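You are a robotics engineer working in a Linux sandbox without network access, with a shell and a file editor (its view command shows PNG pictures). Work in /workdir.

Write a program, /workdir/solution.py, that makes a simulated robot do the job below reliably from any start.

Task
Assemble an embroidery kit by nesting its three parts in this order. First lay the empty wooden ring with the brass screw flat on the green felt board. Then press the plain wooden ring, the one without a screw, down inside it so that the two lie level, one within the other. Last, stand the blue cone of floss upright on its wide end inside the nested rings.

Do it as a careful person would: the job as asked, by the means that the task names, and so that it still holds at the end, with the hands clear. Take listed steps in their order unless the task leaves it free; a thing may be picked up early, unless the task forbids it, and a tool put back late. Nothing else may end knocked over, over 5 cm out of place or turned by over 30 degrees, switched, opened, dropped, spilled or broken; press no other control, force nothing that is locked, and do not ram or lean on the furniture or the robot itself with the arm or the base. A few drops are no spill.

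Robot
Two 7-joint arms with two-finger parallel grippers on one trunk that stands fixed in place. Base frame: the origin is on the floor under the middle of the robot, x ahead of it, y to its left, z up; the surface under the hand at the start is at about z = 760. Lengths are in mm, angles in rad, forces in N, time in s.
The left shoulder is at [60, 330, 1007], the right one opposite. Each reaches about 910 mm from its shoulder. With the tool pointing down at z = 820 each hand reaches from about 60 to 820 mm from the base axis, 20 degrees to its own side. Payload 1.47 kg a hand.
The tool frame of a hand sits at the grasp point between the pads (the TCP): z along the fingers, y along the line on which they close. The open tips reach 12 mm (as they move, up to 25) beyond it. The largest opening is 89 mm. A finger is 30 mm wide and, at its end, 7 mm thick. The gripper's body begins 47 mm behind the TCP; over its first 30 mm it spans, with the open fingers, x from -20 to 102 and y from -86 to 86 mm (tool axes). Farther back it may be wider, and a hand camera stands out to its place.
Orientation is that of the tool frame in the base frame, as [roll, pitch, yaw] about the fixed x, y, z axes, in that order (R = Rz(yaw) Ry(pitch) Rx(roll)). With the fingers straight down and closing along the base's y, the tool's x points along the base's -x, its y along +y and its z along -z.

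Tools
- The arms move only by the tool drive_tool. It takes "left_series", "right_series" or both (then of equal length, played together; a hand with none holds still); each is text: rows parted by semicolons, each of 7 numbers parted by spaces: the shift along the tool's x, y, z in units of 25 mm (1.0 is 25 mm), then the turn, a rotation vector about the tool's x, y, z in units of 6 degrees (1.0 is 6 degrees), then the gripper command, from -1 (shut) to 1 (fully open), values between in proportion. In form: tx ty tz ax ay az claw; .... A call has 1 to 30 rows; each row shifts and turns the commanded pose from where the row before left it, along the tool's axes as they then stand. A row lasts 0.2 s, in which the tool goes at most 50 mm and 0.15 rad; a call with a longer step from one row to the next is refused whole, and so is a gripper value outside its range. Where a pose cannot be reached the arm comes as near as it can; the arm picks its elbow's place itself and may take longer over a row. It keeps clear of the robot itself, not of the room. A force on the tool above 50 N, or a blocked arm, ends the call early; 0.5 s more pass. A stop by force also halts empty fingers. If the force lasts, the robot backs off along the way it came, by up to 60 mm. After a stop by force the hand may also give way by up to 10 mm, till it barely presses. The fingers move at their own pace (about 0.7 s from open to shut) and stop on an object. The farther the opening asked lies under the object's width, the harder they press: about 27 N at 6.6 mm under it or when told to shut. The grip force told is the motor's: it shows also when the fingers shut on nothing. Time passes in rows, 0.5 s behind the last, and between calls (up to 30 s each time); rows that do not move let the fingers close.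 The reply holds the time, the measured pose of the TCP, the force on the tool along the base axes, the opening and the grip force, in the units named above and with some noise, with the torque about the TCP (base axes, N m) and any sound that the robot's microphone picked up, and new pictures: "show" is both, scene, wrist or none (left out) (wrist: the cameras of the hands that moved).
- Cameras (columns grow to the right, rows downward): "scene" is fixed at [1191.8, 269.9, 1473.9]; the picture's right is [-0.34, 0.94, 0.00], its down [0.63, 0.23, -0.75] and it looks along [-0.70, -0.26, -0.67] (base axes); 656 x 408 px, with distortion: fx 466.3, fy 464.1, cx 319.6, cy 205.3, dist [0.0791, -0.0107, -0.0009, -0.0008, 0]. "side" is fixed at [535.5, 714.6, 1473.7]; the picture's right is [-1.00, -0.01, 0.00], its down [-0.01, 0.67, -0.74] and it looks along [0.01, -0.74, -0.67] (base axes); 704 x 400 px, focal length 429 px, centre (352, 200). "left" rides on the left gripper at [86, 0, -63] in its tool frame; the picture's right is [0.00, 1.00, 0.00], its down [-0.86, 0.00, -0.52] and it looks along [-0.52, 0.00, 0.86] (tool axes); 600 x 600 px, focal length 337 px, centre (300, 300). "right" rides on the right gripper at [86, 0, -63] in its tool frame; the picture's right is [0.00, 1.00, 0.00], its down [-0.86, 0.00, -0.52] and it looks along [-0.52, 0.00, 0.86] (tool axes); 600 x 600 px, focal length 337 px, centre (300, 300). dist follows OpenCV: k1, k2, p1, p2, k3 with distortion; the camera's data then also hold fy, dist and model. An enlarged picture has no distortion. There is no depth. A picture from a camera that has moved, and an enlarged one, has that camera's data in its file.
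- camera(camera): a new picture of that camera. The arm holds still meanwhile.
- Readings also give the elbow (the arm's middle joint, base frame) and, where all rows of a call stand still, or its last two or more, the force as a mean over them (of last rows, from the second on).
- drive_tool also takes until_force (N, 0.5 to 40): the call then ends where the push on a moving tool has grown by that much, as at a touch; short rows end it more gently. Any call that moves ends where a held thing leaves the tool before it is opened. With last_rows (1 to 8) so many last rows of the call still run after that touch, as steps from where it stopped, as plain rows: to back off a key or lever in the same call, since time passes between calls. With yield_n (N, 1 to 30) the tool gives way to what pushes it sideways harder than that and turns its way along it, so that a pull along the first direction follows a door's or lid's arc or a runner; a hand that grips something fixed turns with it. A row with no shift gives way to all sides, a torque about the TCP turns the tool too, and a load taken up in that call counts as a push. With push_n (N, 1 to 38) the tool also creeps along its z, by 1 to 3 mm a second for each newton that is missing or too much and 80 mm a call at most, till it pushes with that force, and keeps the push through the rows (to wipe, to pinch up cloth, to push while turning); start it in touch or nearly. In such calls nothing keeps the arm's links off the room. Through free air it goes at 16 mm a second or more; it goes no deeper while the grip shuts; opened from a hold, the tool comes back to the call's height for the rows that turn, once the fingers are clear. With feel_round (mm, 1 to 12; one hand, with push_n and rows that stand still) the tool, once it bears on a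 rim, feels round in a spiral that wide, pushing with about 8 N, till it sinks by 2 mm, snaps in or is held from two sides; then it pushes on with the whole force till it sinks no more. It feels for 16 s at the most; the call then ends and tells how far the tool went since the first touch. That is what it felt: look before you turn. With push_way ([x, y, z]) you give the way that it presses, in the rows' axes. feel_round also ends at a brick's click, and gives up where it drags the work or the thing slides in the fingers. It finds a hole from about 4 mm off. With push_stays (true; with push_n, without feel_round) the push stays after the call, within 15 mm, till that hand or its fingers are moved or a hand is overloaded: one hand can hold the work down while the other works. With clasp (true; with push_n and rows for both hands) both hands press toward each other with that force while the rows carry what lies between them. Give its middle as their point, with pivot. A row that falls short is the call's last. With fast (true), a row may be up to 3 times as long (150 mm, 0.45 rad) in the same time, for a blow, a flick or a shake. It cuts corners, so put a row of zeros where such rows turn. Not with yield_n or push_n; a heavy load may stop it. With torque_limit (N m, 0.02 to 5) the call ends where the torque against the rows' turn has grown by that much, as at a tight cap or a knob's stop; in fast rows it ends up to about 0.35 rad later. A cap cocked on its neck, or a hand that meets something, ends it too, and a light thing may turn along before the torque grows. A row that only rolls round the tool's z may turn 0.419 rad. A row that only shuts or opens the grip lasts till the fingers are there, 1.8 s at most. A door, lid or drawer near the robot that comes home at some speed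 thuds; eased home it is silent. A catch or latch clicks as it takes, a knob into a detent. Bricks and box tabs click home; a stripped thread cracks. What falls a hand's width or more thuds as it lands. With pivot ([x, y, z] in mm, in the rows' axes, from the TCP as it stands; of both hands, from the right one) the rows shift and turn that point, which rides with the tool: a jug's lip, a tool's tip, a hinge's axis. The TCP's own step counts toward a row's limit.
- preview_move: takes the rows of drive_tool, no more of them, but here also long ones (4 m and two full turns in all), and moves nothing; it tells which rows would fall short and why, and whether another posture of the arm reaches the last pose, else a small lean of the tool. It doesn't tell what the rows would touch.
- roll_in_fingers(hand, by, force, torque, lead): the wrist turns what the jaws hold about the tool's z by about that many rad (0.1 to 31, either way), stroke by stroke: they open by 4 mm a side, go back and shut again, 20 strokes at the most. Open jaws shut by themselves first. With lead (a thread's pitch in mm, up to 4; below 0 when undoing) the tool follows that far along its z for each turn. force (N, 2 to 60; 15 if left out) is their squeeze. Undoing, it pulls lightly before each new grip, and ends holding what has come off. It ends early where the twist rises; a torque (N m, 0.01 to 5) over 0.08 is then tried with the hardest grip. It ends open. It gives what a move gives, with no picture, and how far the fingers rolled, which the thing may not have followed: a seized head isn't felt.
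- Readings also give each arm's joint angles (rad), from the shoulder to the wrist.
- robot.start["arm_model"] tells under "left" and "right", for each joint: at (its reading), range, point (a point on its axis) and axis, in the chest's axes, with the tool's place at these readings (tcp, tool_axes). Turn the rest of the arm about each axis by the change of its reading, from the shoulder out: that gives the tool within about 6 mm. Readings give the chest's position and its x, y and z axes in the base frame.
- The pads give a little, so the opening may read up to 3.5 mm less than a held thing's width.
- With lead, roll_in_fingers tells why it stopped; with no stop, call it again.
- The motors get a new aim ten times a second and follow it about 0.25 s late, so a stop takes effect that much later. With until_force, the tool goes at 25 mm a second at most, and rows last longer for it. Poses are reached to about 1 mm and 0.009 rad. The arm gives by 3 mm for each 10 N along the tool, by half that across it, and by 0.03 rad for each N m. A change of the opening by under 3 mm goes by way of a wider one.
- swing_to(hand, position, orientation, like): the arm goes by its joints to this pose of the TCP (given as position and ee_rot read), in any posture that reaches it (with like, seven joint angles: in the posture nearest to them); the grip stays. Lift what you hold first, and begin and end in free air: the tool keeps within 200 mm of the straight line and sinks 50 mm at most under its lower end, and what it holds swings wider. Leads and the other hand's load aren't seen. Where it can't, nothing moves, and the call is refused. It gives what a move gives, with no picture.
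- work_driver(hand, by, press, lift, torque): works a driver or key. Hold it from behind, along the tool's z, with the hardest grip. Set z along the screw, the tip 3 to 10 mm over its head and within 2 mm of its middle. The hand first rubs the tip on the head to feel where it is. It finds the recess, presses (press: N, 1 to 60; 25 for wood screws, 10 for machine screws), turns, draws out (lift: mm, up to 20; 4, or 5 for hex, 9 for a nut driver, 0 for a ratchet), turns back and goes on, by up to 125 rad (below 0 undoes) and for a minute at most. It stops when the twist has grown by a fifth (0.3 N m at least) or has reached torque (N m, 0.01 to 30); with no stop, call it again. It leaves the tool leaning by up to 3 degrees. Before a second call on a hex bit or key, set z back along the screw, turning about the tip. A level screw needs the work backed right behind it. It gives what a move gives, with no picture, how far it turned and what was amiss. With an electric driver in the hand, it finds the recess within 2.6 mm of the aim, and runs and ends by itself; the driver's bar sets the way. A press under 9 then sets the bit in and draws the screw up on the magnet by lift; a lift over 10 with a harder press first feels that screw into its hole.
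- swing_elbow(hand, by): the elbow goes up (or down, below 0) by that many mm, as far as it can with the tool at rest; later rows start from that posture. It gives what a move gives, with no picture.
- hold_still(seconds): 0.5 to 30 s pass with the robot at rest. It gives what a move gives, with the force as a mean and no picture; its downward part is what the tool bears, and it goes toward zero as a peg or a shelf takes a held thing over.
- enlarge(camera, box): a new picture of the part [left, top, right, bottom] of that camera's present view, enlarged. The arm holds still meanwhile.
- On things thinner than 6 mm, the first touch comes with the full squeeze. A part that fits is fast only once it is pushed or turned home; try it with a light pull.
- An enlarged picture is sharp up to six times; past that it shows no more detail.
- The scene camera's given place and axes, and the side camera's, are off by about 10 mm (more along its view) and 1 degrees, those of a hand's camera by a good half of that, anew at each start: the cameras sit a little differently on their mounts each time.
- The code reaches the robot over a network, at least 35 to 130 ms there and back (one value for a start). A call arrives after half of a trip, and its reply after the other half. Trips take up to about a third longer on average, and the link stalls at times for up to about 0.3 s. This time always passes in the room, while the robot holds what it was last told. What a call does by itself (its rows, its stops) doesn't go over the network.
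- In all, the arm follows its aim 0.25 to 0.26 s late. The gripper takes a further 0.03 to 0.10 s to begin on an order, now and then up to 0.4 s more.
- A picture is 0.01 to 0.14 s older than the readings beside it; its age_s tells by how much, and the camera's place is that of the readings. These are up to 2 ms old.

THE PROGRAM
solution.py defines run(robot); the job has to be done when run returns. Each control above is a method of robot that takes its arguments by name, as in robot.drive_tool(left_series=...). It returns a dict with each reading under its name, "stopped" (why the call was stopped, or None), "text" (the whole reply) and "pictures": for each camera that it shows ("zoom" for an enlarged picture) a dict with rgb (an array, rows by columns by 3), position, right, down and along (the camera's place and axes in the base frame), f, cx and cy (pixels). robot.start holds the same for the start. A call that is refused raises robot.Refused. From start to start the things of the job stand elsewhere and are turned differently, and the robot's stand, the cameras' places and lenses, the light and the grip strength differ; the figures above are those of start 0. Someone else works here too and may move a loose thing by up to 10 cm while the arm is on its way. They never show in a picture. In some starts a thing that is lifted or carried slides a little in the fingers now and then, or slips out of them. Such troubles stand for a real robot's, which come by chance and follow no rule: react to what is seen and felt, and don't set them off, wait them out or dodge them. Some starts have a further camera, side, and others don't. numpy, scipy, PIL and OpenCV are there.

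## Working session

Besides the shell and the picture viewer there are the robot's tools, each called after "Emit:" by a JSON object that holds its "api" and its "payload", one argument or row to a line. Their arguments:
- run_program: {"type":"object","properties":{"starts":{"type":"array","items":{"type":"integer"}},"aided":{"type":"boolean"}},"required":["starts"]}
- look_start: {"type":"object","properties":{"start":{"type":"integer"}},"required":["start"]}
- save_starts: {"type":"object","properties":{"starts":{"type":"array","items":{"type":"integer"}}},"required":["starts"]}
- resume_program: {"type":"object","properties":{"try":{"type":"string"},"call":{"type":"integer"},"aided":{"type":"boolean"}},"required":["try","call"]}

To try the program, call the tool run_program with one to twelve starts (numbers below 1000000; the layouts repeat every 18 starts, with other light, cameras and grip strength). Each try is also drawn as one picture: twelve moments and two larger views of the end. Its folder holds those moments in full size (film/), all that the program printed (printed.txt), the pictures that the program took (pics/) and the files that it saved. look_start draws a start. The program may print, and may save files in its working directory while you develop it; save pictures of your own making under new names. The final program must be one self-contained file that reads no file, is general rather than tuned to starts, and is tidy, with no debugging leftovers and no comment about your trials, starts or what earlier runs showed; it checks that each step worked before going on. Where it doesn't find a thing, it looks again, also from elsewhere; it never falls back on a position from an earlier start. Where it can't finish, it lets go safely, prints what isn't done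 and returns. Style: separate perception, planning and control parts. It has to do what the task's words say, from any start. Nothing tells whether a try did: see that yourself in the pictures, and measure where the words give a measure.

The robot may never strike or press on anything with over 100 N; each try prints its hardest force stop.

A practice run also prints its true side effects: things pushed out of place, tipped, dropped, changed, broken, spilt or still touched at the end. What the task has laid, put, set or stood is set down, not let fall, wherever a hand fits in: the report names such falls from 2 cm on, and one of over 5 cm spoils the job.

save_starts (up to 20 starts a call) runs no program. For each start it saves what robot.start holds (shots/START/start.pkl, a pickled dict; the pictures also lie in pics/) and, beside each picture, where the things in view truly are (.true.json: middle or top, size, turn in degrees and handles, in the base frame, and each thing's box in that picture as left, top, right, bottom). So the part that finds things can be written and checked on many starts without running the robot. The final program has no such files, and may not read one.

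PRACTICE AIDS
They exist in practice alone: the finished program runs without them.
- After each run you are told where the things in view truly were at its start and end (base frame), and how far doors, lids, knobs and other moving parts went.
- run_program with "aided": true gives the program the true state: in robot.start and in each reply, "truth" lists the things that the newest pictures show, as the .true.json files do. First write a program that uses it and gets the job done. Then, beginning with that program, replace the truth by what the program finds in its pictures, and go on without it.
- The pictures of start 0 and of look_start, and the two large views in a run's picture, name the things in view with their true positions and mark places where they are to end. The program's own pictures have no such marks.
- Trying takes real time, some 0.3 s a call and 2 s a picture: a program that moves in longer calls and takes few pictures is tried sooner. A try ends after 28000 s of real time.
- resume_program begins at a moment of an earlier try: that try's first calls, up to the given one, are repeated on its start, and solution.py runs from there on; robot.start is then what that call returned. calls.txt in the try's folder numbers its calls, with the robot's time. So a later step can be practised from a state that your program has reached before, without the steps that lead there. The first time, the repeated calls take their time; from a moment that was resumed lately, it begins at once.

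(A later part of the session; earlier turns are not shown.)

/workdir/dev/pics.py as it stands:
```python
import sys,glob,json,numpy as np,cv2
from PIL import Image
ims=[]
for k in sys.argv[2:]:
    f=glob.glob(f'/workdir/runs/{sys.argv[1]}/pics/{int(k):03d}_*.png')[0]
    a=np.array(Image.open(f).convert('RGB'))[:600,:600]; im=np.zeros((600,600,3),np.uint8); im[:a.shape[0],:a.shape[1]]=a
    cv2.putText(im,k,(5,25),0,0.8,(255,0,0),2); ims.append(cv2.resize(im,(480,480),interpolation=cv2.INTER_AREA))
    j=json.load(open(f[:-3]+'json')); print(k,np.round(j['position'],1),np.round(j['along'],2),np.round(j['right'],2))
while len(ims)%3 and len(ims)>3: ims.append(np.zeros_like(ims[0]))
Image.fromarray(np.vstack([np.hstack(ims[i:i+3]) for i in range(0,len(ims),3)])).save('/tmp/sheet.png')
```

Emit:
{"api": "run_program", "payload": {
  "starts": [513,514,515,516,517,518,519,520,521]
}}

```text
start 513: the program ran to its end; ended at 244 s after 120 calls; force stops 0; side effects: none; picture: runs/042_start513/film.png
truly, at the start (base frame, mm): outer hoop ring middle [516.0, 152.0, 765.0], turned -24.0 degrees; felt bead board middle [507.0, -112.0, 764.0], turned -93.0 degrees; inner hoop ring middle [490.0, -458.0, 765.0], turned -145.0 degrees; outer ring top [482.0, 162.0, 760.0], turned -24.0 degrees; floss cone middle [670.0, 308.0, 808.0], turned -102.0 degrees; outer ring half middle [442.0, 180.0, 765.0], turned to 0.0 degrees (shut 0.0, open 3.0); outer ring screw middle [519.0, 228.0, 765.0], turned to 0.0 degrees (shut 0.0, open 2880.0); practice hoop middle [740.0, -348.0, 765.0], turned -70.0 degrees; linen cloth middle [786.0, 84.0, 764.0]
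truly, at the end (base frame, mm): outer hoop ring middle [541.0, -121.0, 773.0], turned -25.0 degrees; felt bead board middle [507.0, -112.0, 764.0], turned -93.0 degrees; inner hoop ring middle [507.0, -112.0, 773.0], turned -148.0 degrees; outer ring top [507.0, -111.0, 768.0], turned -25.0 degrees; floss cone middle [508.0, -112.0, 816.0], turned -105.0 degrees
truly, parts that move: outer ring half turns from 0 (shut) to 3 (open) degrees: 0 at the start, 0 to 0 on the way, 0 at the end; outer ring screw turns from 0 (shut) to 2880 (open) degrees: 0 at the start, 0 to 0 on the way, 0 at the end; hoop thumb screw turns from -360 (shut) to 360 (open) degrees: -0 at the start, -0 to -0 on the way, -0 at the end; winder chuck turns from 0 (shut) to 360 (open) degrees: 0 at the start, 0 to 0 on the way, 0 at the end; winder crank turns from 0 (shut) to 360 (open) degrees: 0 at the start, 0 to 0 on the way, 0 at the end
The kit is assembled.

start 514: the program ran to its end; ended at 384 s after 204 calls; force stops 0; side effects: none; picture: runs/042_start514/film.png
truly, at the start (base frame, mm): outer hoop ring middle [488.0, 293.0, 765.0], turned -150.0 degrees; felt bead board middle [480.0, -29.0, 764.0], turned 5.0 degrees; inner hoop ring middle [530.0, -353.0, 765.0], turned 10.0 degrees; outer ring top [516.0, 315.0, 760.0], turned -150.0 degrees; floss cone middle [632.0, 430.0, 808.0], turned -52.0 degrees; outer ring half middle [553.0, 337.0, 765.0], turned to 0.0 degrees (shut 0.0, open 3.0); outer ring screw middle [548.0, 247.0, 765.0], turned to 0.0 degrees (shut 0.0, open 2880.0); practice hoop middle [740.0, -248.0, 765.0], turned -70.0 degrees
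truly, at the end (base frame, mm): outer hoop ring middle [456.0, 6.0, 773.0], turned -145.0 degrees; felt bead board middle [482.0, 30.0, 764.0], turned 5.0 degrees; inner hoop ring middle [481.0, 30.0, 773.0], turned 9.0 degrees; outer ring top [482.0, 30.0, 768.0], turned -145.0 degrees; floss cone middle [482.0, 32.0, 816.0], turned -57.0 degrees
truly, parts that move: outer ring half turns from 0 (shut) to 3 (open) degrees: 0 at the start, 0 to 0 on the way, 0 at the end; outer ring screw turns from 0 (shut) to 2880 (open) degrees: 0 at the start, 0 to 0 on the way, 0 at the end; practice hoop screw turns from -360 (shut) to 0 (open) degrees: 0 at the start, 0 to 0 on the way, 0 at the end; hoop thumb screw turns from -360 (shut) to 360 (open) degrees: -0 at the start, -0 to -0 on the way, -0 at the end; winder chuck turns from 0 (shut) to 360 (open) degrees: 0 at the start, 0 to 0 on the way, 0 at the end
Setback: the ring with the screw has left the fingers
Setback: the left hand did not arrive: stopped in row 3 (left hand): the held thing left the tool; the commanded pose is now the measured one
Setback: the ring with the screw has left the fingers
Setback: the blue cone has left the fingers
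The kit is assembled.

start 515: the program ran to its end; ended at 239 s after 120 calls; force stops 0; side effects: none; picture: runs/042_start515/film.png
truly, at the start (base frame, mm): outer hoop ring middle [505.0, 375.0, 765.0], turned -58.0 degrees; felt bead board middle [451.0, -38.0, 764.0], turned 85.0 degrees; inner hoop ring middle [469.0, -331.0, 765.0], turned 44.0 degrees; outer ring top [482.0, 402.0, 760.0], turned -58.0 degrees; floss cone middle [701.0, 394.0, 808.0], turned 61.0 degrees; outer ring half middle [459.0, 439.0, 765.0], turned to 0.0 degrees (shut 0.0, open 3.0); outer ring screw middle [549.0, 436.0, 765.0], turned to 0.0 degrees (shut 0.0, open 2880.0); practice hoop middle [690.0, -248.0, 765.0], turned -70.0 degrees; tiger embroidery hoop middle [764.0, 152.0, 767.0], turned -90.0 degrees; linen cloth middle [736.0, 184.0, 764.0]
truly, at the end (base frame, mm): outer hoop ring middle [476.0, -62.0, 773.0], turned -55.0 degrees; felt bead board middle [451.0, -38.0, 764.0], turned 85.0 degrees; inner hoop ring middle [451.0, -36.0, 773.0], turned 47.0 degrees; outer ring top [452.0, -37.0, 768.0], turned -55.0 degrees; floss cone middle [450.0, -40.0, 816.0], turned 63.0 degrees; winder crank middle [634.0, -630.0, 823.0], turned to 0.0 degrees (shut 0.0, open 360.0); floss cone middle [665.0, -420.0, 824.0], turned -90.0 degrees
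truly, parts that move: outer ring half turns from 0 (shut) to 3 (open) degrees: 0 at the start, 0 to 0 on the way, 0 at the end; outer ring screw turns from 0 (shut) to 2880 (open) degrees: 0 at the start, 0 to 0 on the way, 0 at the end; winder crank turns from 0 (shut) to 360 (open) degrees: 0 at the start, 0 to 0 on the way, 0 at the end; practice hoop screw turns from -360 (shut) to 0 (open) degrees: 0 at the start, 0 to 0 on the way, 0 at the end; hoop thumb screw turns from -360 (shut) to 360 (open) degrees: -0 at the start, -0 to -0 on the way, -0 at the end; winder chuck turns from 0 (shut) to 360 (open) degrees: 0 at the start, 0 to 0 on the way, 0 at the end
The kit is assembled.

start 516: the program ran to its end; ended at 289 s after 145 calls; force stops 0; side effects: none; picture: runs/042_start516/film.png
truly, at the start (base frame, mm): outer hoop ring middle [594.0, 168.0, 765.0], turned -99.0 degrees; felt bead board middle [510.0, -58.0, 764.0], turned 9.0 degrees; inner hoop ring middle [435.0, -528.0, 765.0], turned 91.0 degrees; outer ring top [595.0, 203.0, 760.0], turned -99.0 degrees; floss cone middle [706.0, 297.0, 808.0], turned 93.0 degrees; outer ring half middle [602.0, 246.0, 765.0], turned to 0.0 degrees (shut 0.0, open 3.0); outer ring screw middle [668.0, 184.0, 765.0], turned to 0.0 degrees (shut 0.0, open 2880.0)
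truly, at the end (base frame, mm): outer hoop ring middle [506.0, -93.0, 773.0], turned -105.0 degrees; felt bead board middle [510.0, -58.0, 764.0], turned 9.0 degrees; inner hoop ring middle [509.0, -57.0, 773.0], turned 93.0 degrees; outer ring top [510.0, -58.0, 768.0], turned -105.0 degrees; floss cone middle [510.0, -60.0, 816.0], turned 94.0 degrees
truly, parts that move: outer ring half turns from 0 (shut) to 3 (open) degrees: 0 at the start, 0 to 0 on the way, 0 at the end; outer ring screw turns from 0 (shut) to 2880 (open) degrees: 0 at the start, 0 to 0 on the way, 0 at the end; hoop thumb screw turns from -360 (shut) to 360 (open) degrees: -0 at the start, -0 to -0 on the way, -0 at the end; winder chuck turns from 0 (shut) to 360 (open) degrees: 0 at the start, 0 to 0 on the way, 0 at the end; winder crank turns from 0 (shut) to 360 (open) degrees: 0 at the start, 0 to 0 on the way, 0 at the end
Setback: the ring with the screw has left the fingers
The kit is assembled.

start 517: the program ran to its end; ended at 243 s after 119 calls; force stops 0; side effects: none; picture: runs/042_start517/film.png
truly, at the start (base frame, mm): outer hoop ring middle [577.0, 394.0, 765.0], turned 66.0 degrees; felt bead board middle [523.0, 87.0, 764.0], turned 50.0 degrees; inner hoop ring middle [496.0, -158.0, 765.0], turned -34.0 degrees; outer ring top [567.0, 360.0, 760.0], turned 66.0 degrees; floss cone middle [774.0, 432.0, 808.0], turned -31.0 degrees; outer ring screw middle [502.0, 397.0, 765.0], turned to 0.0 degrees (shut 0.0, open 2880.0); outer ring half middle [549.0, 320.0, 765.0], turned to 0.0 degrees (shut 0.0, open 3.0)
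truly, at the end (base frame, mm): outer hoop ring middle [532.0, 123.0, 773.0], turned 70.0 degrees; felt bead board middle [523.0, 87.0, 764.0], turned 50.0 degrees; inner hoop ring middle [524.0, 89.0, 773.0], turned -26.0 degrees; outer ring top [525.0, 89.0, 768.0], turned 70.0 degrees; floss cone middle [523.0, 88.0, 816.0], turned -39.0 degrees
truly, parts that move: outer ring screw turns from 0 (shut) to 2880 (open) degrees: 0 at the start, 0 to 0 on the way, 0 at the end; outer ring half turns from 0 (shut) to 3 (open) degrees: 0 at the start, 0 to 0 on the way, 0 at the end; hoop thumb screw turns from -360 (shut) to 360 (open) degrees: -0 at the start, -0 to -0 on the way, -0 at the end; practice hoop screw turns from -360 (shut) to 0 (open) degrees: 0 at the start, 0 to 0 on the way, 0 at the end
The kit is assembled.

start 518: the program ran to its end; ended at 278 s after 136 calls; force stops 0; side effects: none; picture: runs/042_start518/film.png
truly, at the start (base frame, mm): outer hoop ring middle [471.0, 42.0, 765.0], turned -67.0 degrees; felt bead board middle [620.0, -120.0, 764.0], turned -90.0 degrees; inner hoop ring middle [508.0, -483.0, 765.0], turned 154.0 degrees; outer ring top [453.0, 72.0, 760.0], turned -67.0 degrees; floss cone middle [753.0, 250.0, 808.0], turned -45.0 degrees; outer ring half middle [436.0, 112.0, 765.0], turned to 0.0 degrees (shut 0.0, open 3.0); outer ring screw middle [525.0, 95.0, 765.0], turned to 0.0 degrees (shut 0.0, open 2880.0); linen cloth middle [786.0, 84.0, 764.0]
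truly, at the end (base frame, mm): outer hoop ring middle [552.0, -162.0, 773.0], turned -68.0 degrees; felt bead board middle [535.0, -132.0, 764.0], turned -89.0 degrees; inner hoop ring middle [533.0, -131.0, 773.0], turned 149.0 degrees; outer ring top [534.0, -132.0, 768.0], turned -68.0 degrees; floss cone middle [534.0, -132.0, 816.0], turned -52.0 degrees
truly, parts that move: outer ring half turns from 0 (shut) to 3 (open) degrees: 0 at the start, 0 to 0 on the way, 0 at the end; outer ring screw turns from 0 (shut) to 2880 (open) degrees: 0 at the start, 0 to 0 on the way, 0 at the end; hoop thumb screw turns from -360 (shut) to 360 (open) degrees: -0 at the start, -0 to -0 on the way, -0 at the end; practice hoop screw turns from -360 (shut) to 0 (open) degrees: 0 at the start, 0 to 0 on the way, 0 at the end; winder chuck turns from 0 (shut) to 360 (open) degrees: 0 at the start, 0 to 0 on the way, 0 at the end; winder crank turns from 0 (shut) to 360 (open) degrees: 0 at the start, 0 to 0 on the way, 0 at the end
The kit is assembled.

start 519: the program ran to its end; ended at 245 s after 120 calls; force stops 0; side effects: none; picture: runs/042_start519/film.png
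truly, at the start (base frame, mm): outer hoop ring middle [517.0, 260.0, 765.0], turned 43.0 degrees; felt bead board middle [534.0, -57.0, 764.0], turned -141.0 degrees; inner hoop ring middle [495.0, -306.0, 765.0], turned -133.0 degrees; outer ring top [495.0, 233.0, 760.0], turned 43.0 degrees; floss cone middle [860.0, 395.0, 808.0], turned 143.0 degrees; outer ring screw middle [449.0, 292.0, 765.0], turned to 0.0 degrees (shut 0.0, open 2880.0); outer ring half middle [464.0, 203.0, 765.0], turned to 0.0 degrees (shut 0.0, open 3.0); linen square middle [830.0, 595.0, 773.0]; wool pressing mat middle [825.0, 600.0, 766.0], turned -89.0 degrees
truly, at the end (base frame, mm): outer hoop ring middle [559.0, -31.0, 773.0], turned 40.0 degrees; felt bead board middle [534.0, -57.0, 764.0], turned -141.0 degrees; inner hoop ring middle [534.0, -57.0, 773.0], turned -130.0 degrees; outer ring top [535.0, -57.0, 768.0], turned 40.0 degrees; floss cone middle [536.0, -58.0, 816.0], turned 91.0 degrees
truly, parts that move: outer ring screw turns from 0 (shut) to 2880 (open) degrees: 0 at the start, 0 to 0 on the way, 0 at the end; outer ring half turns from 0 (shut) to 3 (open) degrees: 0 at the start, 0 to 0 on the way, 0 at the end; practice hoop screw turns from -360 (shut) to 0 (open) degrees: 0 at the start, 0 to 0 on the way, 0 at the end; hoop thumb screw turns from -360 (shut) to 360 (open) degrees: -0 at the start, -0 to -0 on the way, -0 at the end; winder chuck turns from 0 (shut) to 360 (open) degrees: 0 at the start, 0 to 0 on the way, 0 at the end; iron heat dial turns from 0 (shut) to 270 (open) degrees: 0 at the start, 0 to 0 on the way, 0 at the end
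The kit is assembled.

start 520: the program ran to its end; ended at 362 s after 184 calls; force stops 0; side effects: none; picture: runs/042_start520/film.png
truly, at the start (base frame, mm): outer hoop ring middle [633.0, 168.0, 765.0], turned -75.0 degrees; felt bead board middle [548.0, 7.0, 764.0], turned -92.0 degrees; inner hoop ring middle [493.0, -386.0, 765.0], turned -17.0 degrees; outer ring top [619.0, 201.0, 760.0], turned -75.0 degrees; floss cone middle [780.0, 401.0, 808.0], turned -112.0 degrees; outer ring half middle [607.0, 243.0, 765.0], turned to 0.0 degrees (shut 0.0, open 3.0); outer ring screw middle [693.0, 214.0, 765.0], turned to 0.0 degrees (shut 0.0, open 2880.0)
truly, at the end (base frame, mm): outer hoop ring middle [597.0, -72.0, 773.0], turned -74.0 degrees; felt bead board middle [582.0, -39.0, 764.0], turned -90.0 degrees; inner hoop ring middle [583.0, -40.0, 773.0], turned -24.0 degrees; outer ring top [583.0, -39.0, 768.0], turned -74.0 degrees; floss cone middle [582.0, -39.0, 816.0], turned -111.0 degrees
truly, parts that move: outer ring half turns from 0 (shut) to 3 (open) degrees: 0 at the start, 0 to 0 on the way, 0 at the end; outer ring screw turns from 0 (shut) to 2880 (open) degrees: 0 at the start, 0 to 0 on the way, 0 at the end; hoop thumb screw turns from -360 (shut) to 360 (open) degrees: -0 at the start, -0 to -0 on the way, -0 at the end; practice hoop screw turns from -360 (shut) to 0 (open) degrees: 0 at the start, 0 to 0 on the way, 0 at the end; winder crank turns from 0 (shut) to 360 (open) degrees: 0 at the start, 0 to 0 on the way, 0 at the end; winder chuck turns from 0 (shut) to 360 (open) degrees: 0 at the start, 0 to 0 on the way, 0 at the end
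Setback: the ring with the screw has left the fingers
Setback: the plain ring has left the fingers
The kit is assembled.

start 521: the program ran to its end; ended at 388 s after 188 calls; force stops 0; side effects: none; picture: runs/042_start521/film.png
truly, at the start (base frame, mm): outer hoop ring middle [510.0, 217.0, 765.0], turned -89.0 degrees; felt bead board middle [504.0, -51.0, 764.0], turned 93.0 degrees; inner hoop ring middle [440.0, -381.0, 765.0], turned -76.0 degrees; outer ring top [504.0, 252.0, 760.0], turned -89.0 degrees; floss cone middle [579.0, 338.0, 808.0], turned -31.0 degrees; outer ring half middle [503.0, 295.0, 765.0], turned to 0.0 degrees (shut 0.0, open 3.0); outer ring screw middle [579.0, 247.0, 765.0], turned to 0.0 degrees (shut 0.0, open 2880.0); linen square middle [729.0, 595.0, 773.0]; wool pressing mat middle [725.0, 600.0, 766.0], turned -88.0 degrees; butter floss skein middle [792.0, 254.0, 766.0], turned -90.0 degrees; parked thread middle [745.0, 148.0, 773.0]
truly, at the end (base frame, mm): outer hoop ring middle [513.0, -85.0, 773.0], turned -85.0 degrees; felt bead board middle [504.0, -51.0, 764.0], turned 93.0 degrees; inner hoop ring middle [504.0, -51.0, 773.0], turned -73.0 degrees; outer ring top [505.0, -51.0, 768.0], turned -85.0 degrees; floss cone middle [504.0, -52.0, 816.0], turned -30.0 degrees; winder crank middle [634.0, -680.0, 823.0], turned to 0.0 degrees (shut 0.0, open 360.0); winder chuck middle [665.0, -580.0, 806.0], turned to 0.0 degrees (shut 0.0, open 360.0); floss cone middle [665.0, -470.0, 824.0], turned -90.0 degrees
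truly, parts that move: outer ring half turns from 0 (shut) to 3 (open) degrees: 0 at the start, 0 to 0 on the way, 0 at the end; outer ring screw turns from 0 (shut) to 2880 (open) degrees: 0 at the start, 0 to 0 on the way, 0 at the end; winder chuck turns from 0 (shut) to 360 (open) degrees: 0 at the start, 0 to 0 on the way, 0 at the end; winder crank turns from 0 (shut) to 360 (open) degrees: 0 at the start, 0 to 0 on the way, 0 at the end; hoop thumb screw turns from -360 (shut) to 360 (open) degrees: -0 at the start, -0 to -0 on the way, -0 at the end
Setback: the ring with the screw has left the fingers
Setback: the left hand did not arrive: stopped in row 1 (left hand): the held thing left the tool; the commanded pose is now the measured one
Setback: the ring with the screw has left the fingers
Setback: the plain ring has left the fingers
The kit is assembled.
```

View /workdir/runs/041_start511/film.png

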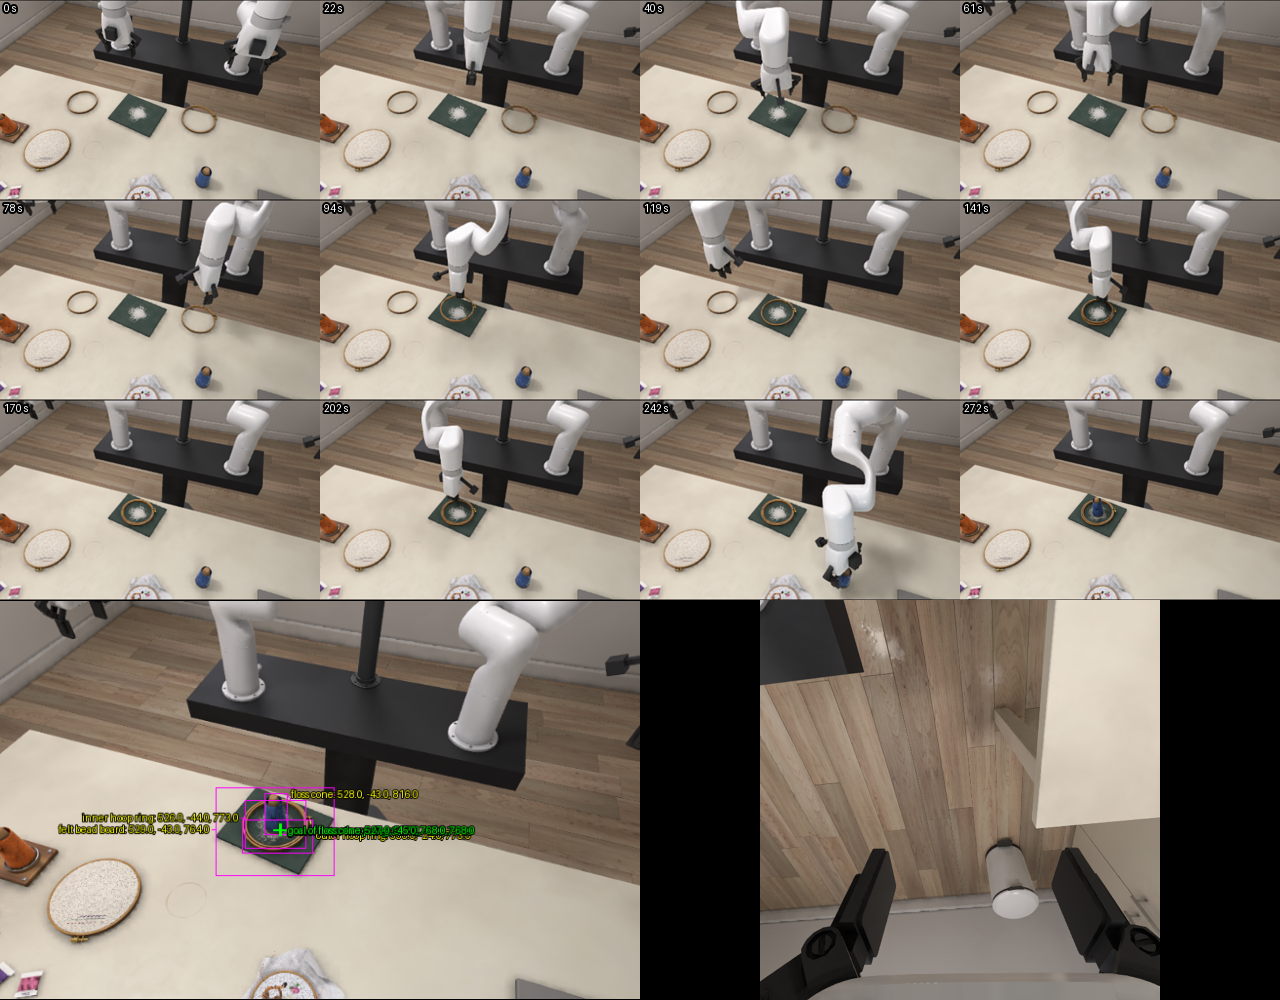

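```bash
cd /workdir; ls runs/041_start511/pics | grep png | sort -n | tr '\n' ' '
```

```text
000_left.png 000_right.png 000_scene.png 000_side.png 004_scene.png 005_side.png 009_right.png 013_right.png 021_right.png 024_right.png 030_left.png 034_left.png 037_left.png 041_left.png 045_left.png 050_left.png 057_left.png 061_left.png 069_left.png 075_right.png 080_right.png 086_right.png 092_right.png 101_right.png 106_right.png 114_right.png 119_left.png 124_right.png 142_right.png 147_left.png 150_left.png 156_left.png 161_left.png 169_left.png 
```

```bash
cd /workdir && md5sum solution.py dev/good_041.py && python3 -m py_compile solution.py && wc -l solution.py && cat runs/041_start511/printed.txt && sed -n 80,150p runs/041_start511/calls.txt | cut -c1-170
```

```text
e1e1c7e0566073fa1c03f1254c1e13f1  solution.py
e1e1c7e0566073fa1c03f1254c1e13f1  dev/good_041.py
1661 solution.py
Setback: the fingers did not get hold of the plain ring
The kit is assembled.
80 146.1 s camera
81 149.0 s preview_move
82 150.7 s drive_tool
83 152.7 s drive_tool
84 152.8 s camera
85 154.7 s drive_tool
86 156.7 s drive_tool
87 157.8 s drive_tool
88 160.2 s drive_tool
89 160.3 s preview_move
90 162.2 s drive_tool
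91 162.4 s camera
92 169.7 s drive_tool
93 169.8 s preview_move
94 174.0 s drive_tool
95 174.1 s camera
96 180.5 s drive_tool
97 180.6 s preview_move
98 185.2 s drive_tool
99 185.2 s camera
100 187.9 s preview_move
101 189.7 s drive_tool
102 191.8 s drive_tool
103 194.9 s drive_tool
104 196.7 s drive_tool
105 199.3 s drive_tool
106 202.2 s drive_tool
107 204.0 s drive_tool
108 206.6 s drive_tool
109 209.5 s drive_tool
110 211.3 s drive_tool
111 213.4 s drive_tool
112 213.5 s preview_move
113 215.5 s drive_tool
114 215.5 s camera
115 222.9 s drive_tool
116 223.1 s preview_move
117 227.2 s drive_tool
118 227.3 s camera
119 231.0 s preview_move
120 233.8 s drive_tool
121 233.8 s camera
122 235.1 s drive_tool
123 241.7 s drive_tool
124 242.9 s drive_tool
125 244.8 s drive_tool
126 244.9 s camera
127 246.2 s drive_tool
128 249.5 s drive_tool
129 251.5 s drive_tool
130 253.9 s drive_tool
131 253.9 s camera
132 255.2 s drive_tool
133 259.2 s drive_tool
134 260.4 s drive_tool
135 262.5 s drive_tool
136 262.6 s preview_move
137 264.6 s drive_tool
138 264.6 s camera
139 272.1 s drive_tool
```

```bash
cd /workdir && for d in runs/04[1-9]_start5*; do echo "== $d"; cat $d/printed.txt; done | cut -c1-170; python3 dev/pics.py 041_start511 92 101 106 114 124 142; ls -la /tmp/sheet.png
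```

```text
== runs/041_start504
Setback: the ring with the screw has left the fingers
Setback: the ring with the screw has left the fingers
Setback: the plain ring has left the fingers
The kit is assembled.
== runs/041_start505
Setback: the plain ring is no longer where it was
The kit is assembled.
== runs/041_start506
Setback: the plain ring is no longer where it was
The kit is assembled.
== runs/041_start507
The kit is assembled.
== runs/041_start508
The kit is assembled.
== runs/041_start509
The kit is assembled.
== runs/041_start510
The kit is assembled.
== runs/041_start511
Setback: the fingers did not get hold of the plain ring
The kit is assembled.
== runs/041_start512
Setback: the ring with the screw is no longer where it was
Setback: the ring with the screw has left the fingers
The kit is assembled.
== runs/042_start513
The kit is assembled.
== runs/042_start514
Setback: the ring with the screw has left the fingers
Setback: the left hand did not arrive: stopped in row 3 (left hand): the held thing left the tool; the commanded pose is now the measured one
Setback: the ring with the screw has left the fingers
Setback: the blue cone has left the fingers
The kit is assembled.
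== runs/042_start515
The kit is assembled.
== runs/042_start516
Setback: the ring with the screw has left the fingers
The kit is assembled.
== runs/042_start517
The kit is assembled.
== runs/042_start518
The kit is assembled.
== runs/042_start519
The kit is assembled.
== runs/042_start520
Setback: the ring with the screw has left the fingers
Setback: the plain ring has left the fingers
The kit is assembled.
== runs/042_start521
Setback: the ring with the screw has left the fingers
Setback: the left hand did not arrive: stopped in row 1 (left hand): the held thing left the tool; the commanded pose is now the measured one
Setback: the ring with the screw has left the fingers
Setback: the plain ring has left the fingers
The kit is assembled.
92 [472.   42.4 892.7] [-0.05 -0.51 -0.86] [ 1.   -0.08 -0.01]
101 [536.4  48.6 994.7] [-0.06 -0.51 -0.86] [ 0.99 -0.11 -0.  ]
106 [474.3  42.6 898.1] [-0.08 -0.49 -0.87] [ 1.   -0.08 -0.05]
114 [539.5  51.9 994. ] [-0.06 -0.51 -0.86] [ 0.99 -0.11 -0.  ]
124 [537.2  49.3 997.1] [-0.05 -0.51 -0.86] [ 0.99 -0.1   0.  ]
142 [535.5  51.1 994.2] [-0.06 -0.52 -0.85] [ 0.99 -0.11  0.  ]
-rw-r--r-- 1 agent agent 1598244 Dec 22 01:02 /tmp/sheet.png
```

View /tmp/sheet.png

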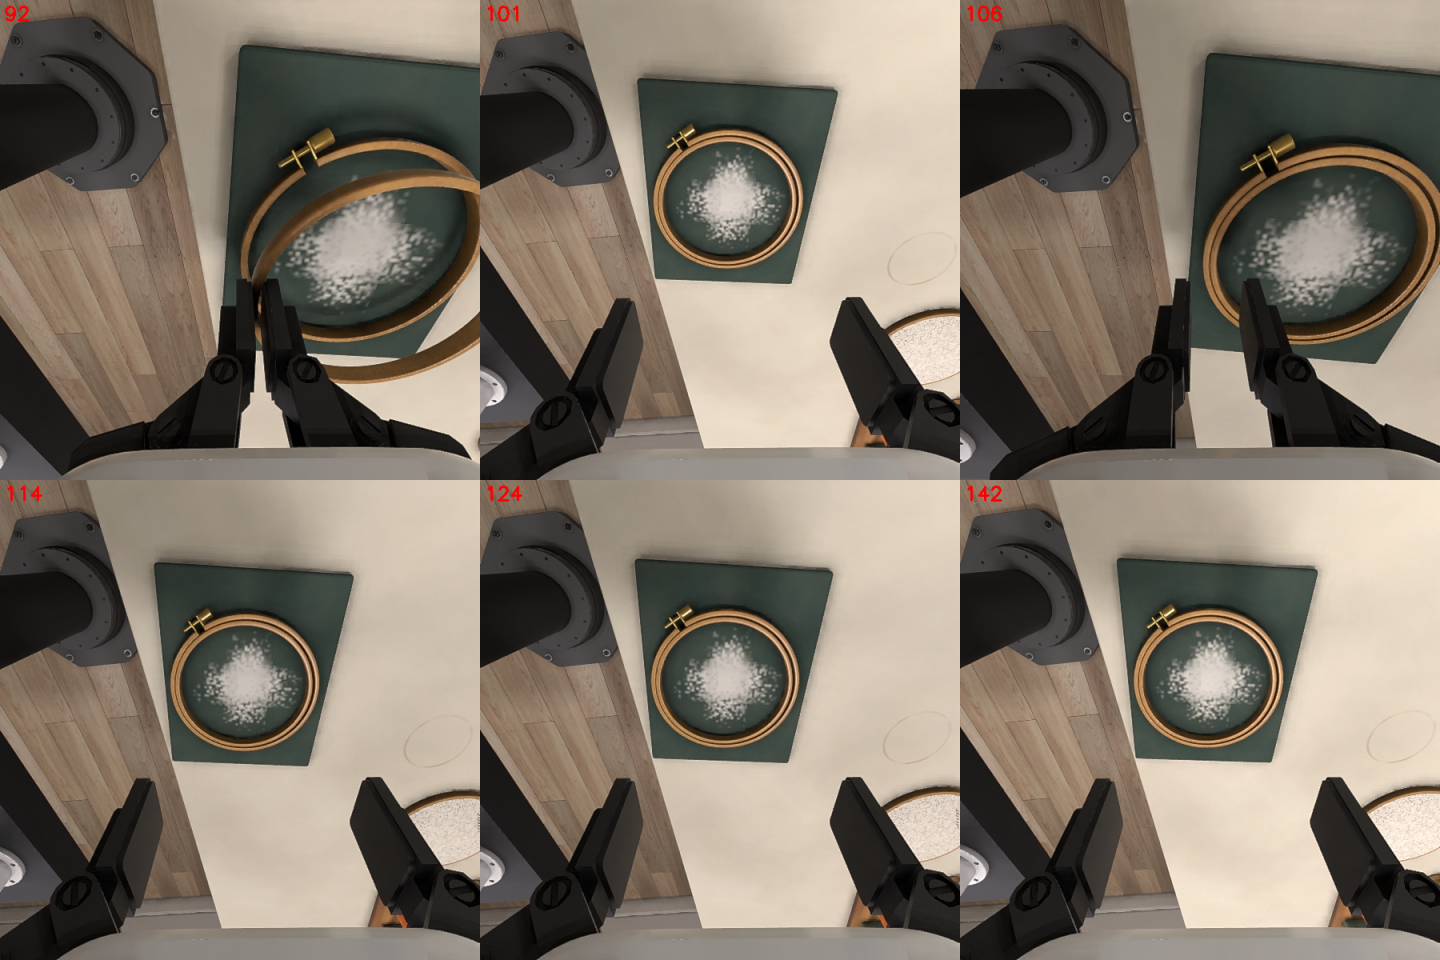

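```bash
cd /workdir && ls runs/041_start511 runs/041_start511/pics | head -120; sed -n 40,82p runs/041_start511/calls.txt | cut -c1-120; grep -n "did not get hold" solution.py
```

```text
runs/041_start511:
calls.txt
film
film.png
pics
printed.txt
solution.py

runs/041_start511/pics:
000_left.json
000_left.png
000_right.json
000_right.png
000_scene.json
000_scene.png
000_side.json
000_side.png
004_scene.json
004_scene.png
005_side.json
005_side.png
009_right.json
009_right.png
013_right.json
013_right.png
021_right.json
021_right.png
024_right.json
024_right.png
030_left.json
030_left.png
034_left.json
034_left.png
037_left.json
037_left.png
041_left.json
041_left.png
045_left.json
045_left.png
050_left.json
050_left.png
057_left.json
057_left.png
061_left.json
061_left.png
069_left.json
069_left.png
075_right.json
075_right.png
080_right.json
080_right.png
086_right.json
086_right.png
092_right.json
092_right.png
101_right.json
101_right.png
106_right.json
106_right.png
114_right.json
114_right.png
119_left.json
119_left.png
124_right.json
124_right.png
142_right.json
142_right.png
147_left.json
147_left.png
150_left.json
150_left.png
156_left.json
156_left.png
161_left.json
161_left.png
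169_left.json
169_left.png
40 83.8 s drive_tool
41 85.8 s drive_tool
42 87.0 s drive_tool
43 89.0 s drive_tool
44 89.0 s camera
45 90.4 s drive_tool
46 94.1 s drive_tool
47 94.2 s camera
48 95.5 s drive_tool
49 99.4 s drive_tool
50 100.4 s drive_tool
51 102.7 s drive_tool
52 102.8 s preview_move
53 104.6 s drive_tool
54 104.7 s camera
55 110.6 s drive_tool
56 110.7 s preview_move
57 114.1 s drive_tool
58 114.1 s camera
59 116.0 s preview_move
60 118.7 s drive_tool
61 120.9 s drive_tool
62 121.0 s camera
63 122.8 s drive_tool
64 124.8 s drive_tool
65 126.0 s drive_tool
66 128.2 s drive_tool
67 128.2 s camera
68 129.5 s drive_tool
69 133.3 s drive_tool
70 134.5 s drive_tool
71 135.6 s drive_tool
72 135.7 s camera
73 137.7 s drive_tool
74 139.7 s drive_tool
75 140.9 s drive_tool
76 141.9 s drive_tool
77 144.2 s drive_tool
78 144.3 s preview_move
79 146.1 s drive_tool
80 146.1 s camera
81 149.0 s preview_move
82 150.7 s drive_tool
1399:        raise Setback(f"the fingers did not get hold of the {thing.name}")
```

```bash
cd /workdir && sed -n 1370,1661p solution.py
```

```text
            if ring_shows_at(view, goal, known, hidden):
                return held, known
        else:
            fit = (find_board(view, world.table, known, hidden) if goal is BOARD else
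                   fit_edges(view, goal, world.laid_flat(goal, known), FLAT, (14, 8, 4, 3), hidden))
            if fit and fit.holds(30, 0.55):
                world.poses[goal] = fit.pose
                return held, fit.pose
        raise Setback(f"the {goal.name} is no longer where it was")


class Handler:
    """Picks things up, carries them and sets them down."""

    def __init__(self, lookout):
        self.lookout, self.hands, self.world = lookout, lookout.hands, lookout.world
        self.way_back = []                  # the stops that the load has passed, the last first

    def plan(self, hand, thing, target):
        options = transfers(hand.arm, thing, target, hand.aim[5], self.world)
        return next((each for each in itertools.islice(options, 0, 150, 3) if hand.reaches(each.path)), None)

    def grip_at(self, hand, thing, pick, leeway, widths):
        """Feel down to the pick pose and shut the fingers on something of about these widths."""
        if not (hand.lower(hand.aim[2] - pick[2]) and hand.pose[2] > pick[2] + leeway):
            hand.open_to(0.0)
            if widths[0] < hand.opening < widths[1]:
                return
        self.world.misses.append(pick)
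        raise Setback(f"the fingers did not get hold of the {thing.name}")

    def pick_ring(self, hand, ring, pick):
        world, known = self.world, self.world.poses[ring]
        hand.claw = claw_for(RING_OPENING)
        hand.move(above(pick, world.table))
        hand.move(shifted(pick, 32 * UP), CARRY_STEP)
        view = hand.view()
        fit = fit_edges(view, ring, known, [10, 10, 4, 0.03, 0.03, 0], hidden=view.hiding(world.others(ring)))
        if not fit.holds(40, 0.5) or apart(fit.pose, known) > 6:
            raise Setback(f"the {ring.name} is no longer where it was")
        pose = world.settled(ring, fit.pose)
        side = np.sign(wrap(bearing(pick[:3] - known[:3]) - pick[5]))
        pick = ring_pinch(ring, pose, pick[5], side, world)[0]
        hand.move(shifted(pick, 14 * UP), CLOSE_STEP)
        self.grip_at(hand, ring, pick, 1.5, 2 * ring.half_wall + np.array([-1.0, 5.0]))
        return pose

    def pick_cone(self, hand, pick):
        world, known = self.world, self.world.poses[CONE]
        hand.move(above(pick, world.table))
        found = find_cone(hand.view(), world)
        shift = found and CONE.along(found[1], 55.0) - CONE.along(known, 55.0)
        if found is None or np.linalg.norm(shift) > 16 or axes_of(found[1])[:, 2] @ axes_of(known)[:, 2] < 0.85:
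            raise Setback("the blue cone is no longer where it was")
        pick = shifted(pick, shift * [1, 1, 0])
        hand.claw = claw_for(LYING_CONE_OPENING if is_lying(known) else FULL_OPENING)
        hand.move(at_height(pick, min(hand.aim[2], pick[2] + 70)), CLOSE_STEP)
        self.grip_at(hand, CONE, pick, 6.0, (26.0, 54.0))
        return found[1]

    def pick_up(self, hand, thing, transfer):
        pose = self.pick_cone(hand, transfer.pick) if thing is CONE else self.pick_ring(hand, thing, transfer.pick)
        hand.load, hand.grip = thing, Grip.between(hand.pose, pose)
        del self.world.poses[thing]
        self.way_back = []
        hand.lift_to(transfer.lifted[2])
        self.lookout.check_grip(hand, hand.view())

    def carry(self, hand, thing, transfer):
        """Pick the thing up and bring it over the place where it is to land."""
        self.pick_up(hand, thing, transfer)
        for stop in transfer.route:
            hand.bring(stop)
            self.way_back.insert(0, stop)

    def fetch(self, hand, thing, goal):
        """Bring the thing over the goal. False if the hand could only put something aside for that."""
        transfer = self.plan(hand, thing, self.world.poses[goal])
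        if transfer is None:
            self.put_aside(hand, CONE if cone_is_in_the_way(thing, goal, self.world) else thing)
            return False
        self.carry(hand, thing, transfer)
        return True

    def put_aside(self, hand, thing):
        """Set the thing down on bare table that both arms reach."""
        world = self.world
        view = hand.look_at(BETWEEN_THE_ARMS, world.table, distance=340)
        places = free_places(view, world.table, max(thing.radius + 25, ELBOW_ROOM)) if view else []
        places = handover_places([each.arm for each in self.hands.values()], places)
        for place in places:
            transfer = self.plan(hand, thing, place)
            if transfer:
                self.carry(hand, thing, transfer)
                self.set_down(hand, place)
                return
        if not (thing is CONE and places and self.move_lying_cone(hand, places[0])):
            raise Setback(f"the {thing.name} cannot be brought to its place")

    def move_lying_cone(self, hand, place):
        """Bring a cone that cannot be stood up where it lies to the place. False if that fails too."""
        options = lying_transfers(hand.arm, place, self.world) if is_lying(self.world.poses[CONE]) else []
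        transfer = next((each for each in options if hand.reaches(each.path)), None)
        if transfer is None:
            return False
        self.pick_up(hand, CONE, transfer)
        hand.move(transfer.route[-1], CARRY_STEP)
        hand.lower(CARRY_HEIGHT + 20)
        self.let_go(hand, LYING_CONE_OPENING)
        return True

    def set_down(self, hand, place):
        """Lower the load, upright, until it rests at the place, and let go."""
        tool = hand.grip.tool(landing(hand.load, place, hand.aim[5], self.world))
        hand.lift_to(tool[2] + 24)
        hand.move(at_height(tool, hand.aim[2]), CLOSE_STEP)
        if not any(hand.lower(depth) for depth in (hand.aim[2] - tool[2] + 8, 30)):
            raise Setback(f"the {hand.load.name} does not come to rest")
        self.let_go(hand, FULL_OPENING if hand.load is CONE else hand.opening + 12)

    def let_go(self, hand, opening):
        self.world.poses[hand.load], self.world.fallen = hand.grip.thing(hand.pose), None
        hand.open_to(opening)
        hand.rise(self.world.table)

    def put_back(self, hand):
        """Take the load back the way it came. If that has failed before, lower it where it is."""
        way, self.way_back = self.way_back, []
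        if way:
            hand.lift_to(hand.aim[2] + 15)
            self.lookout.check_grip(hand, hand.view())
            for stop in way:
                hand.bring(stop)
            self.world.misses.append(hand.grip.tool(way[-1]))
            self.set_down(hand, way[-1])
        else:
            hand.lower(hand.aim[2] - self.world.table - 15)
            self.let_go(hand, min(hand.opening + 24, FULL_OPENING))

    def free_the_hands(self):
        """Put back whatever is held, and raise the hands."""
        for hand in self.hands.values():
            if hand.load is not None and hand.opening > EMPTY_GAP:
                self.put_back(hand)
            elif hand.load is not None:
                self.lookout.leads[hand.load] = [hand.grip.thing(hand.pose)]
                self.world.fallen, hand.load = hand.load, None
            elif hand.claw == claw_for(0.0) and hand.opening > EMPTY_GAP:
                hand.open_to(min(hand.opening + 14, FULL_OPENING))
            hand.rise(self.world.table)


class Job:
    """The steps of the task, and the checks that tell which of them are still to do."""

    def __init__(self, robot):
        self.robot, self.world = robot, World()
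        self.hands = {side: Hand(robot, side) for side in ("left", "right")}
        self.lookout = Lookout(robot, self.hands, self.world)
        self.handler = Handler(self.lookout)
        self.pressed = False
        self.vain_searches = 0

    def outer_is_laid(self):
        poses = self.world.poses
        return (OUTER in poses and BOARD in poses and self.world.fallen not in (OUTER, BOTH)
                and slant(poses[OUTER]) < 0.04
                and BOARD.margin(poses[BOARD], OUTER.circle(poses[OUTER], extra=OUTER.half_wall)).min() > 1)

    def rings_are_concentric(self):
        poses = self.world.poses
        return OUTER in poses and INNER in poses and apart(poses[INNER], poses[OUTER]) < 4

    def inner_is_in(self):
        poses = self.world.poses
        return self.rings_are_concentric() and (
            self.pressed or (poses[INNER][2] - poses[OUTER][2] < 3.5 and slant(poses[INNER]) < 0.05))

    def cone_is_stood(self):
        poses = self.world.poses
        return (INNER in poses and CONE in poses and self.world.fallen is not CONE and slant(poses[CONE]) < 0.15
                and apart(poses[CONE], poses[INNER]) < CONE_TOLERANCE)

    def still_to_do(self):
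        """Words, part and action of each step that is not done, in their order."""
        steps = [(self.outer_is_laid(), "lay the ring with the screw on the board", OUTER, self.lay_outer),
                 (self.inner_is_in(), "put the plain ring inside it", INNER, self.nest_inner),
                 (self.inner_is_in() and self.pressed, "press the plain ring level", INNER, self.press_inner),
                 (self.cone_is_stood(), "stand the cone inside the rings", CONE, self.stand_cone)]
        return [step for done, *step in steps if not done]

    def lay_outer(self, hand):
        poses, ring = self.world.poses, OUTER
        if self.rings_are_concentric():     # no finger fits between them, so they go back together
            ring, poses[BOTH] = BOTH, (poses.pop(OUTER) + poses.pop(INNER)) / 2
            self.lookout.leads[OUTER] = [poses[BOARD], poses[BOTH]]
        self.pressed = False
        if self.handler.fetch(hand, ring, BOARD):
            self.handler.set_down(hand, self.lookout.line_up(hand, BOARD)[1])
            self.lookout.locate(OUTER, hand)

    def nest_inner(self, hand):
        self.pressed = False
        if not self.handler.fetch(hand, INNER, OUTER):
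            return
        if not any(self.try_insertion(hand) for _ in range(5)):
            raise Setback("the plain ring does not go in")
        # Drawing it towards the fingers leaves all the play for the far side to drop in.
        hand.nudge(1.2 * UP + heading(bearing((hand.pose - self.world.poses[OUTER])[:3])))
        self.handler.let_go(hand, hand.opening + 6)

    def try_insertion(self, hand):
        """Line the held ring up with the other and lower it. True once it has entered."""
        rim, yaw = self.world.rim, hand.aim[5]
        hand.lift_to(rim + 45)
        hand.bring(make_pose([*self.world.poses[OUTER][:2], rim + 30], yaw), CLOSE_STEP)
        held, outer = self.lookout.line_up(hand, OUTER)
        if apart(outer, held) > 6 or slant(held) > 0.04:
            return False
        tool = hand.grip.tool(make_pose([*outer[:2], rim + INNER.half_height + 4], yaw))
        hand.move(tool, CLOSE_STEP)
        if apart(tool, hand.pose) > 0.7:
            hand.nudge((tool - hand.pose)[:3] * [0.8, 0.8, 0.0])
        hand.lower(15)
        return fingertips(hand.pose, [hand.opening])[:, 2].min() < rim + 2      # a finger is down on the rim

    def press_inner(self, hand):
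        """Press the plain ring down at three places round its rim, feeling that it ends level."""
        table = self.world.table
        for tools in press_points(hand.arm, hand.aim[5], self.world):
            deepest = [shifted(tool, -PRESS_DEPTH * UP) for tool in tools]
            if hand.reaches([above(tools[0], table), *deepest, above(tools[-1], table)]):
                break
        else:
            raise Setback("the nested rings are out of reach")
        hand.claw = claw_for(0.0)
        hand.move(above(tools[0], table))
        heights = []
        for tool in tools:
            hand.move(shifted(tool, 16 * UP), CARRY_STEP)
            hand.lower(16 + PRESS_DEPTH, PRESS_FORCE)
            heights.append(hand.pose[2] - tool[2])
            hand.lift_to(tool[2] + 16)
        self.pressed = np.abs(heights).max() < 3 and np.ptp(heights) < 1.5
        self.lookout.locate(INNER, hand)

    def stand_cone(self, hand):
        if self.handler.fetch(hand, CONE, OUTER):
            self.handler.set_down(hand, self.lookout.line_up(hand, OUTER)[1])
            self.lookout.locate(CONE, hand)

    def advance(self, after_setback):
        """Look at the part that the next step needs, and take that step if it is still called for."""
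        for landmark in (BOARD, CONE):      # the rings have to pass the cone by
            if after_setback or landmark not in self.world.poses:
                self.lookout.locate(landmark)
        for _, part, _ in self.still_to_do()[:1]:
            hand = self.lookout.locate(part)
            for _, needed, action in self.still_to_do()[:1]:
                if needed is part and BOARD in self.world.poses:
                    action(hand)

    def withdraw(self):
        self.handler.free_the_hands()
        self.lookout.make_room(None)

    def attempt(self, action, *arguments):
        """Whether the action went without a setback."""
        try:
            action(*arguments)
        except (Setback, self.robot.Refused) as setback:
            print(f"Setback: {setback}")
            self.vain_searches += isinstance(setback, Lost)
            return False
        return True

    def assemble(self):
        smooth = True
        for _ in range(ATTEMPTS):
            if (smooth and not self.still_to_do()) or self.vain_searches >= VAIN_SEARCHES:
                break
            smooth = self.attempt(self.handler.free_the_hands) and self.attempt(self.advance, not smooth)
        for _ in range(3):
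            if self.attempt(self.withdraw):
                break


def run(robot):
    job = Job(robot)
    job.assemble()
    left = [words for words, _, _ in job.still_to_do()]
    print("Not done, or not seen to be done: " + "; ".join(left) if left else "The kit is assembled.")
```

```bash
cd /workdir && grep -n "has left the fingers\|did not arrive" -B8 -A3 solution.py | sed -n 1,90p; for d in runs/04[12]_start5*; do cmp -s $d/solution.py solution.py && echo -n "same " || echo -n "DIFF "; done; echo; grep -c "has left the fingers" runs/04[12]_start5*/printed.txt | grep -v ":0"
```

```text
1136-        miss = measured_pose(reply, self.side, poses[-1][5]) - poses[-1]
1137-        arrived = np.linalg.norm(miss[:3]) < 6 and np.linalg.norm(miss[3:]) < 0.04
1138-        self.pose = measured_pose(reply, self.side, poses[-1][5] if arrived else poses[len(poses) // 2][5])
1139-        # Rows count from the commanded pose, which the reading shows only roughly.
1140-        self.aim = poses[-1] + 0.5 * miss if arrived and not reply["stopped"] else self.pose
1141-        before, self.opening = self.opening, reply[f"{self.side}_finger_gap"]
1142-        self.parked = False
1143-        if self.load is not None and self.opening <= EMPTY_GAP:
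1144:            raise Setback(f"the {self.load.name} has left the fingers")
1145-        if self.load is CONE:
1146-            self.grip = self.grip.slid((before - self.opening) / CONE.taper)
1147-        return reply["stopped"], arrived
--
1162-        turn = TURN_STEP if self.load is None else 0.6 * TURN_STEP
1163-        for legs in range(-(-steps_needed(self.aim, goal, step, turn) // 25), 0, -1):
1164-            end = self.aim + (goal - self.aim) / legs
1165-            count = steps_needed(self.aim, end, step, turn)
1166-            pace = np.r_[0.35, 0.7, np.ones(count - 1), 0.6, 0.25] if count > 1 else np.array([0.7, 0.3])
1167-            shares = np.r_[0.0, np.cumsum(pace) / pace.sum(), 1.0]
1168-            stopped, arrived = self._drive(self.aim + np.outer(shares, end - self.aim))
1169-            if stopped or (must_arrive and not arrived):
1170:                raise Setback(f"the {self.side} hand did not arrive: {stopped or 'out of reach'}")
1171-
1172-    def lower(self, depth, force=TOUCH_FORCE):
1173-        """Feel straight down by at most this much. True if the tool touched something."""
same same same same same same same same same same same same same same same same same same 
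runs/041_start504/printed.txt:3
runs/041_start512/printed.txt:1
runs/042_start514/printed.txt:3
runs/042_start516/printed.txt:1
runs/042_start520/printed.txt:2
runs/042_start521/printed.txt:3
```

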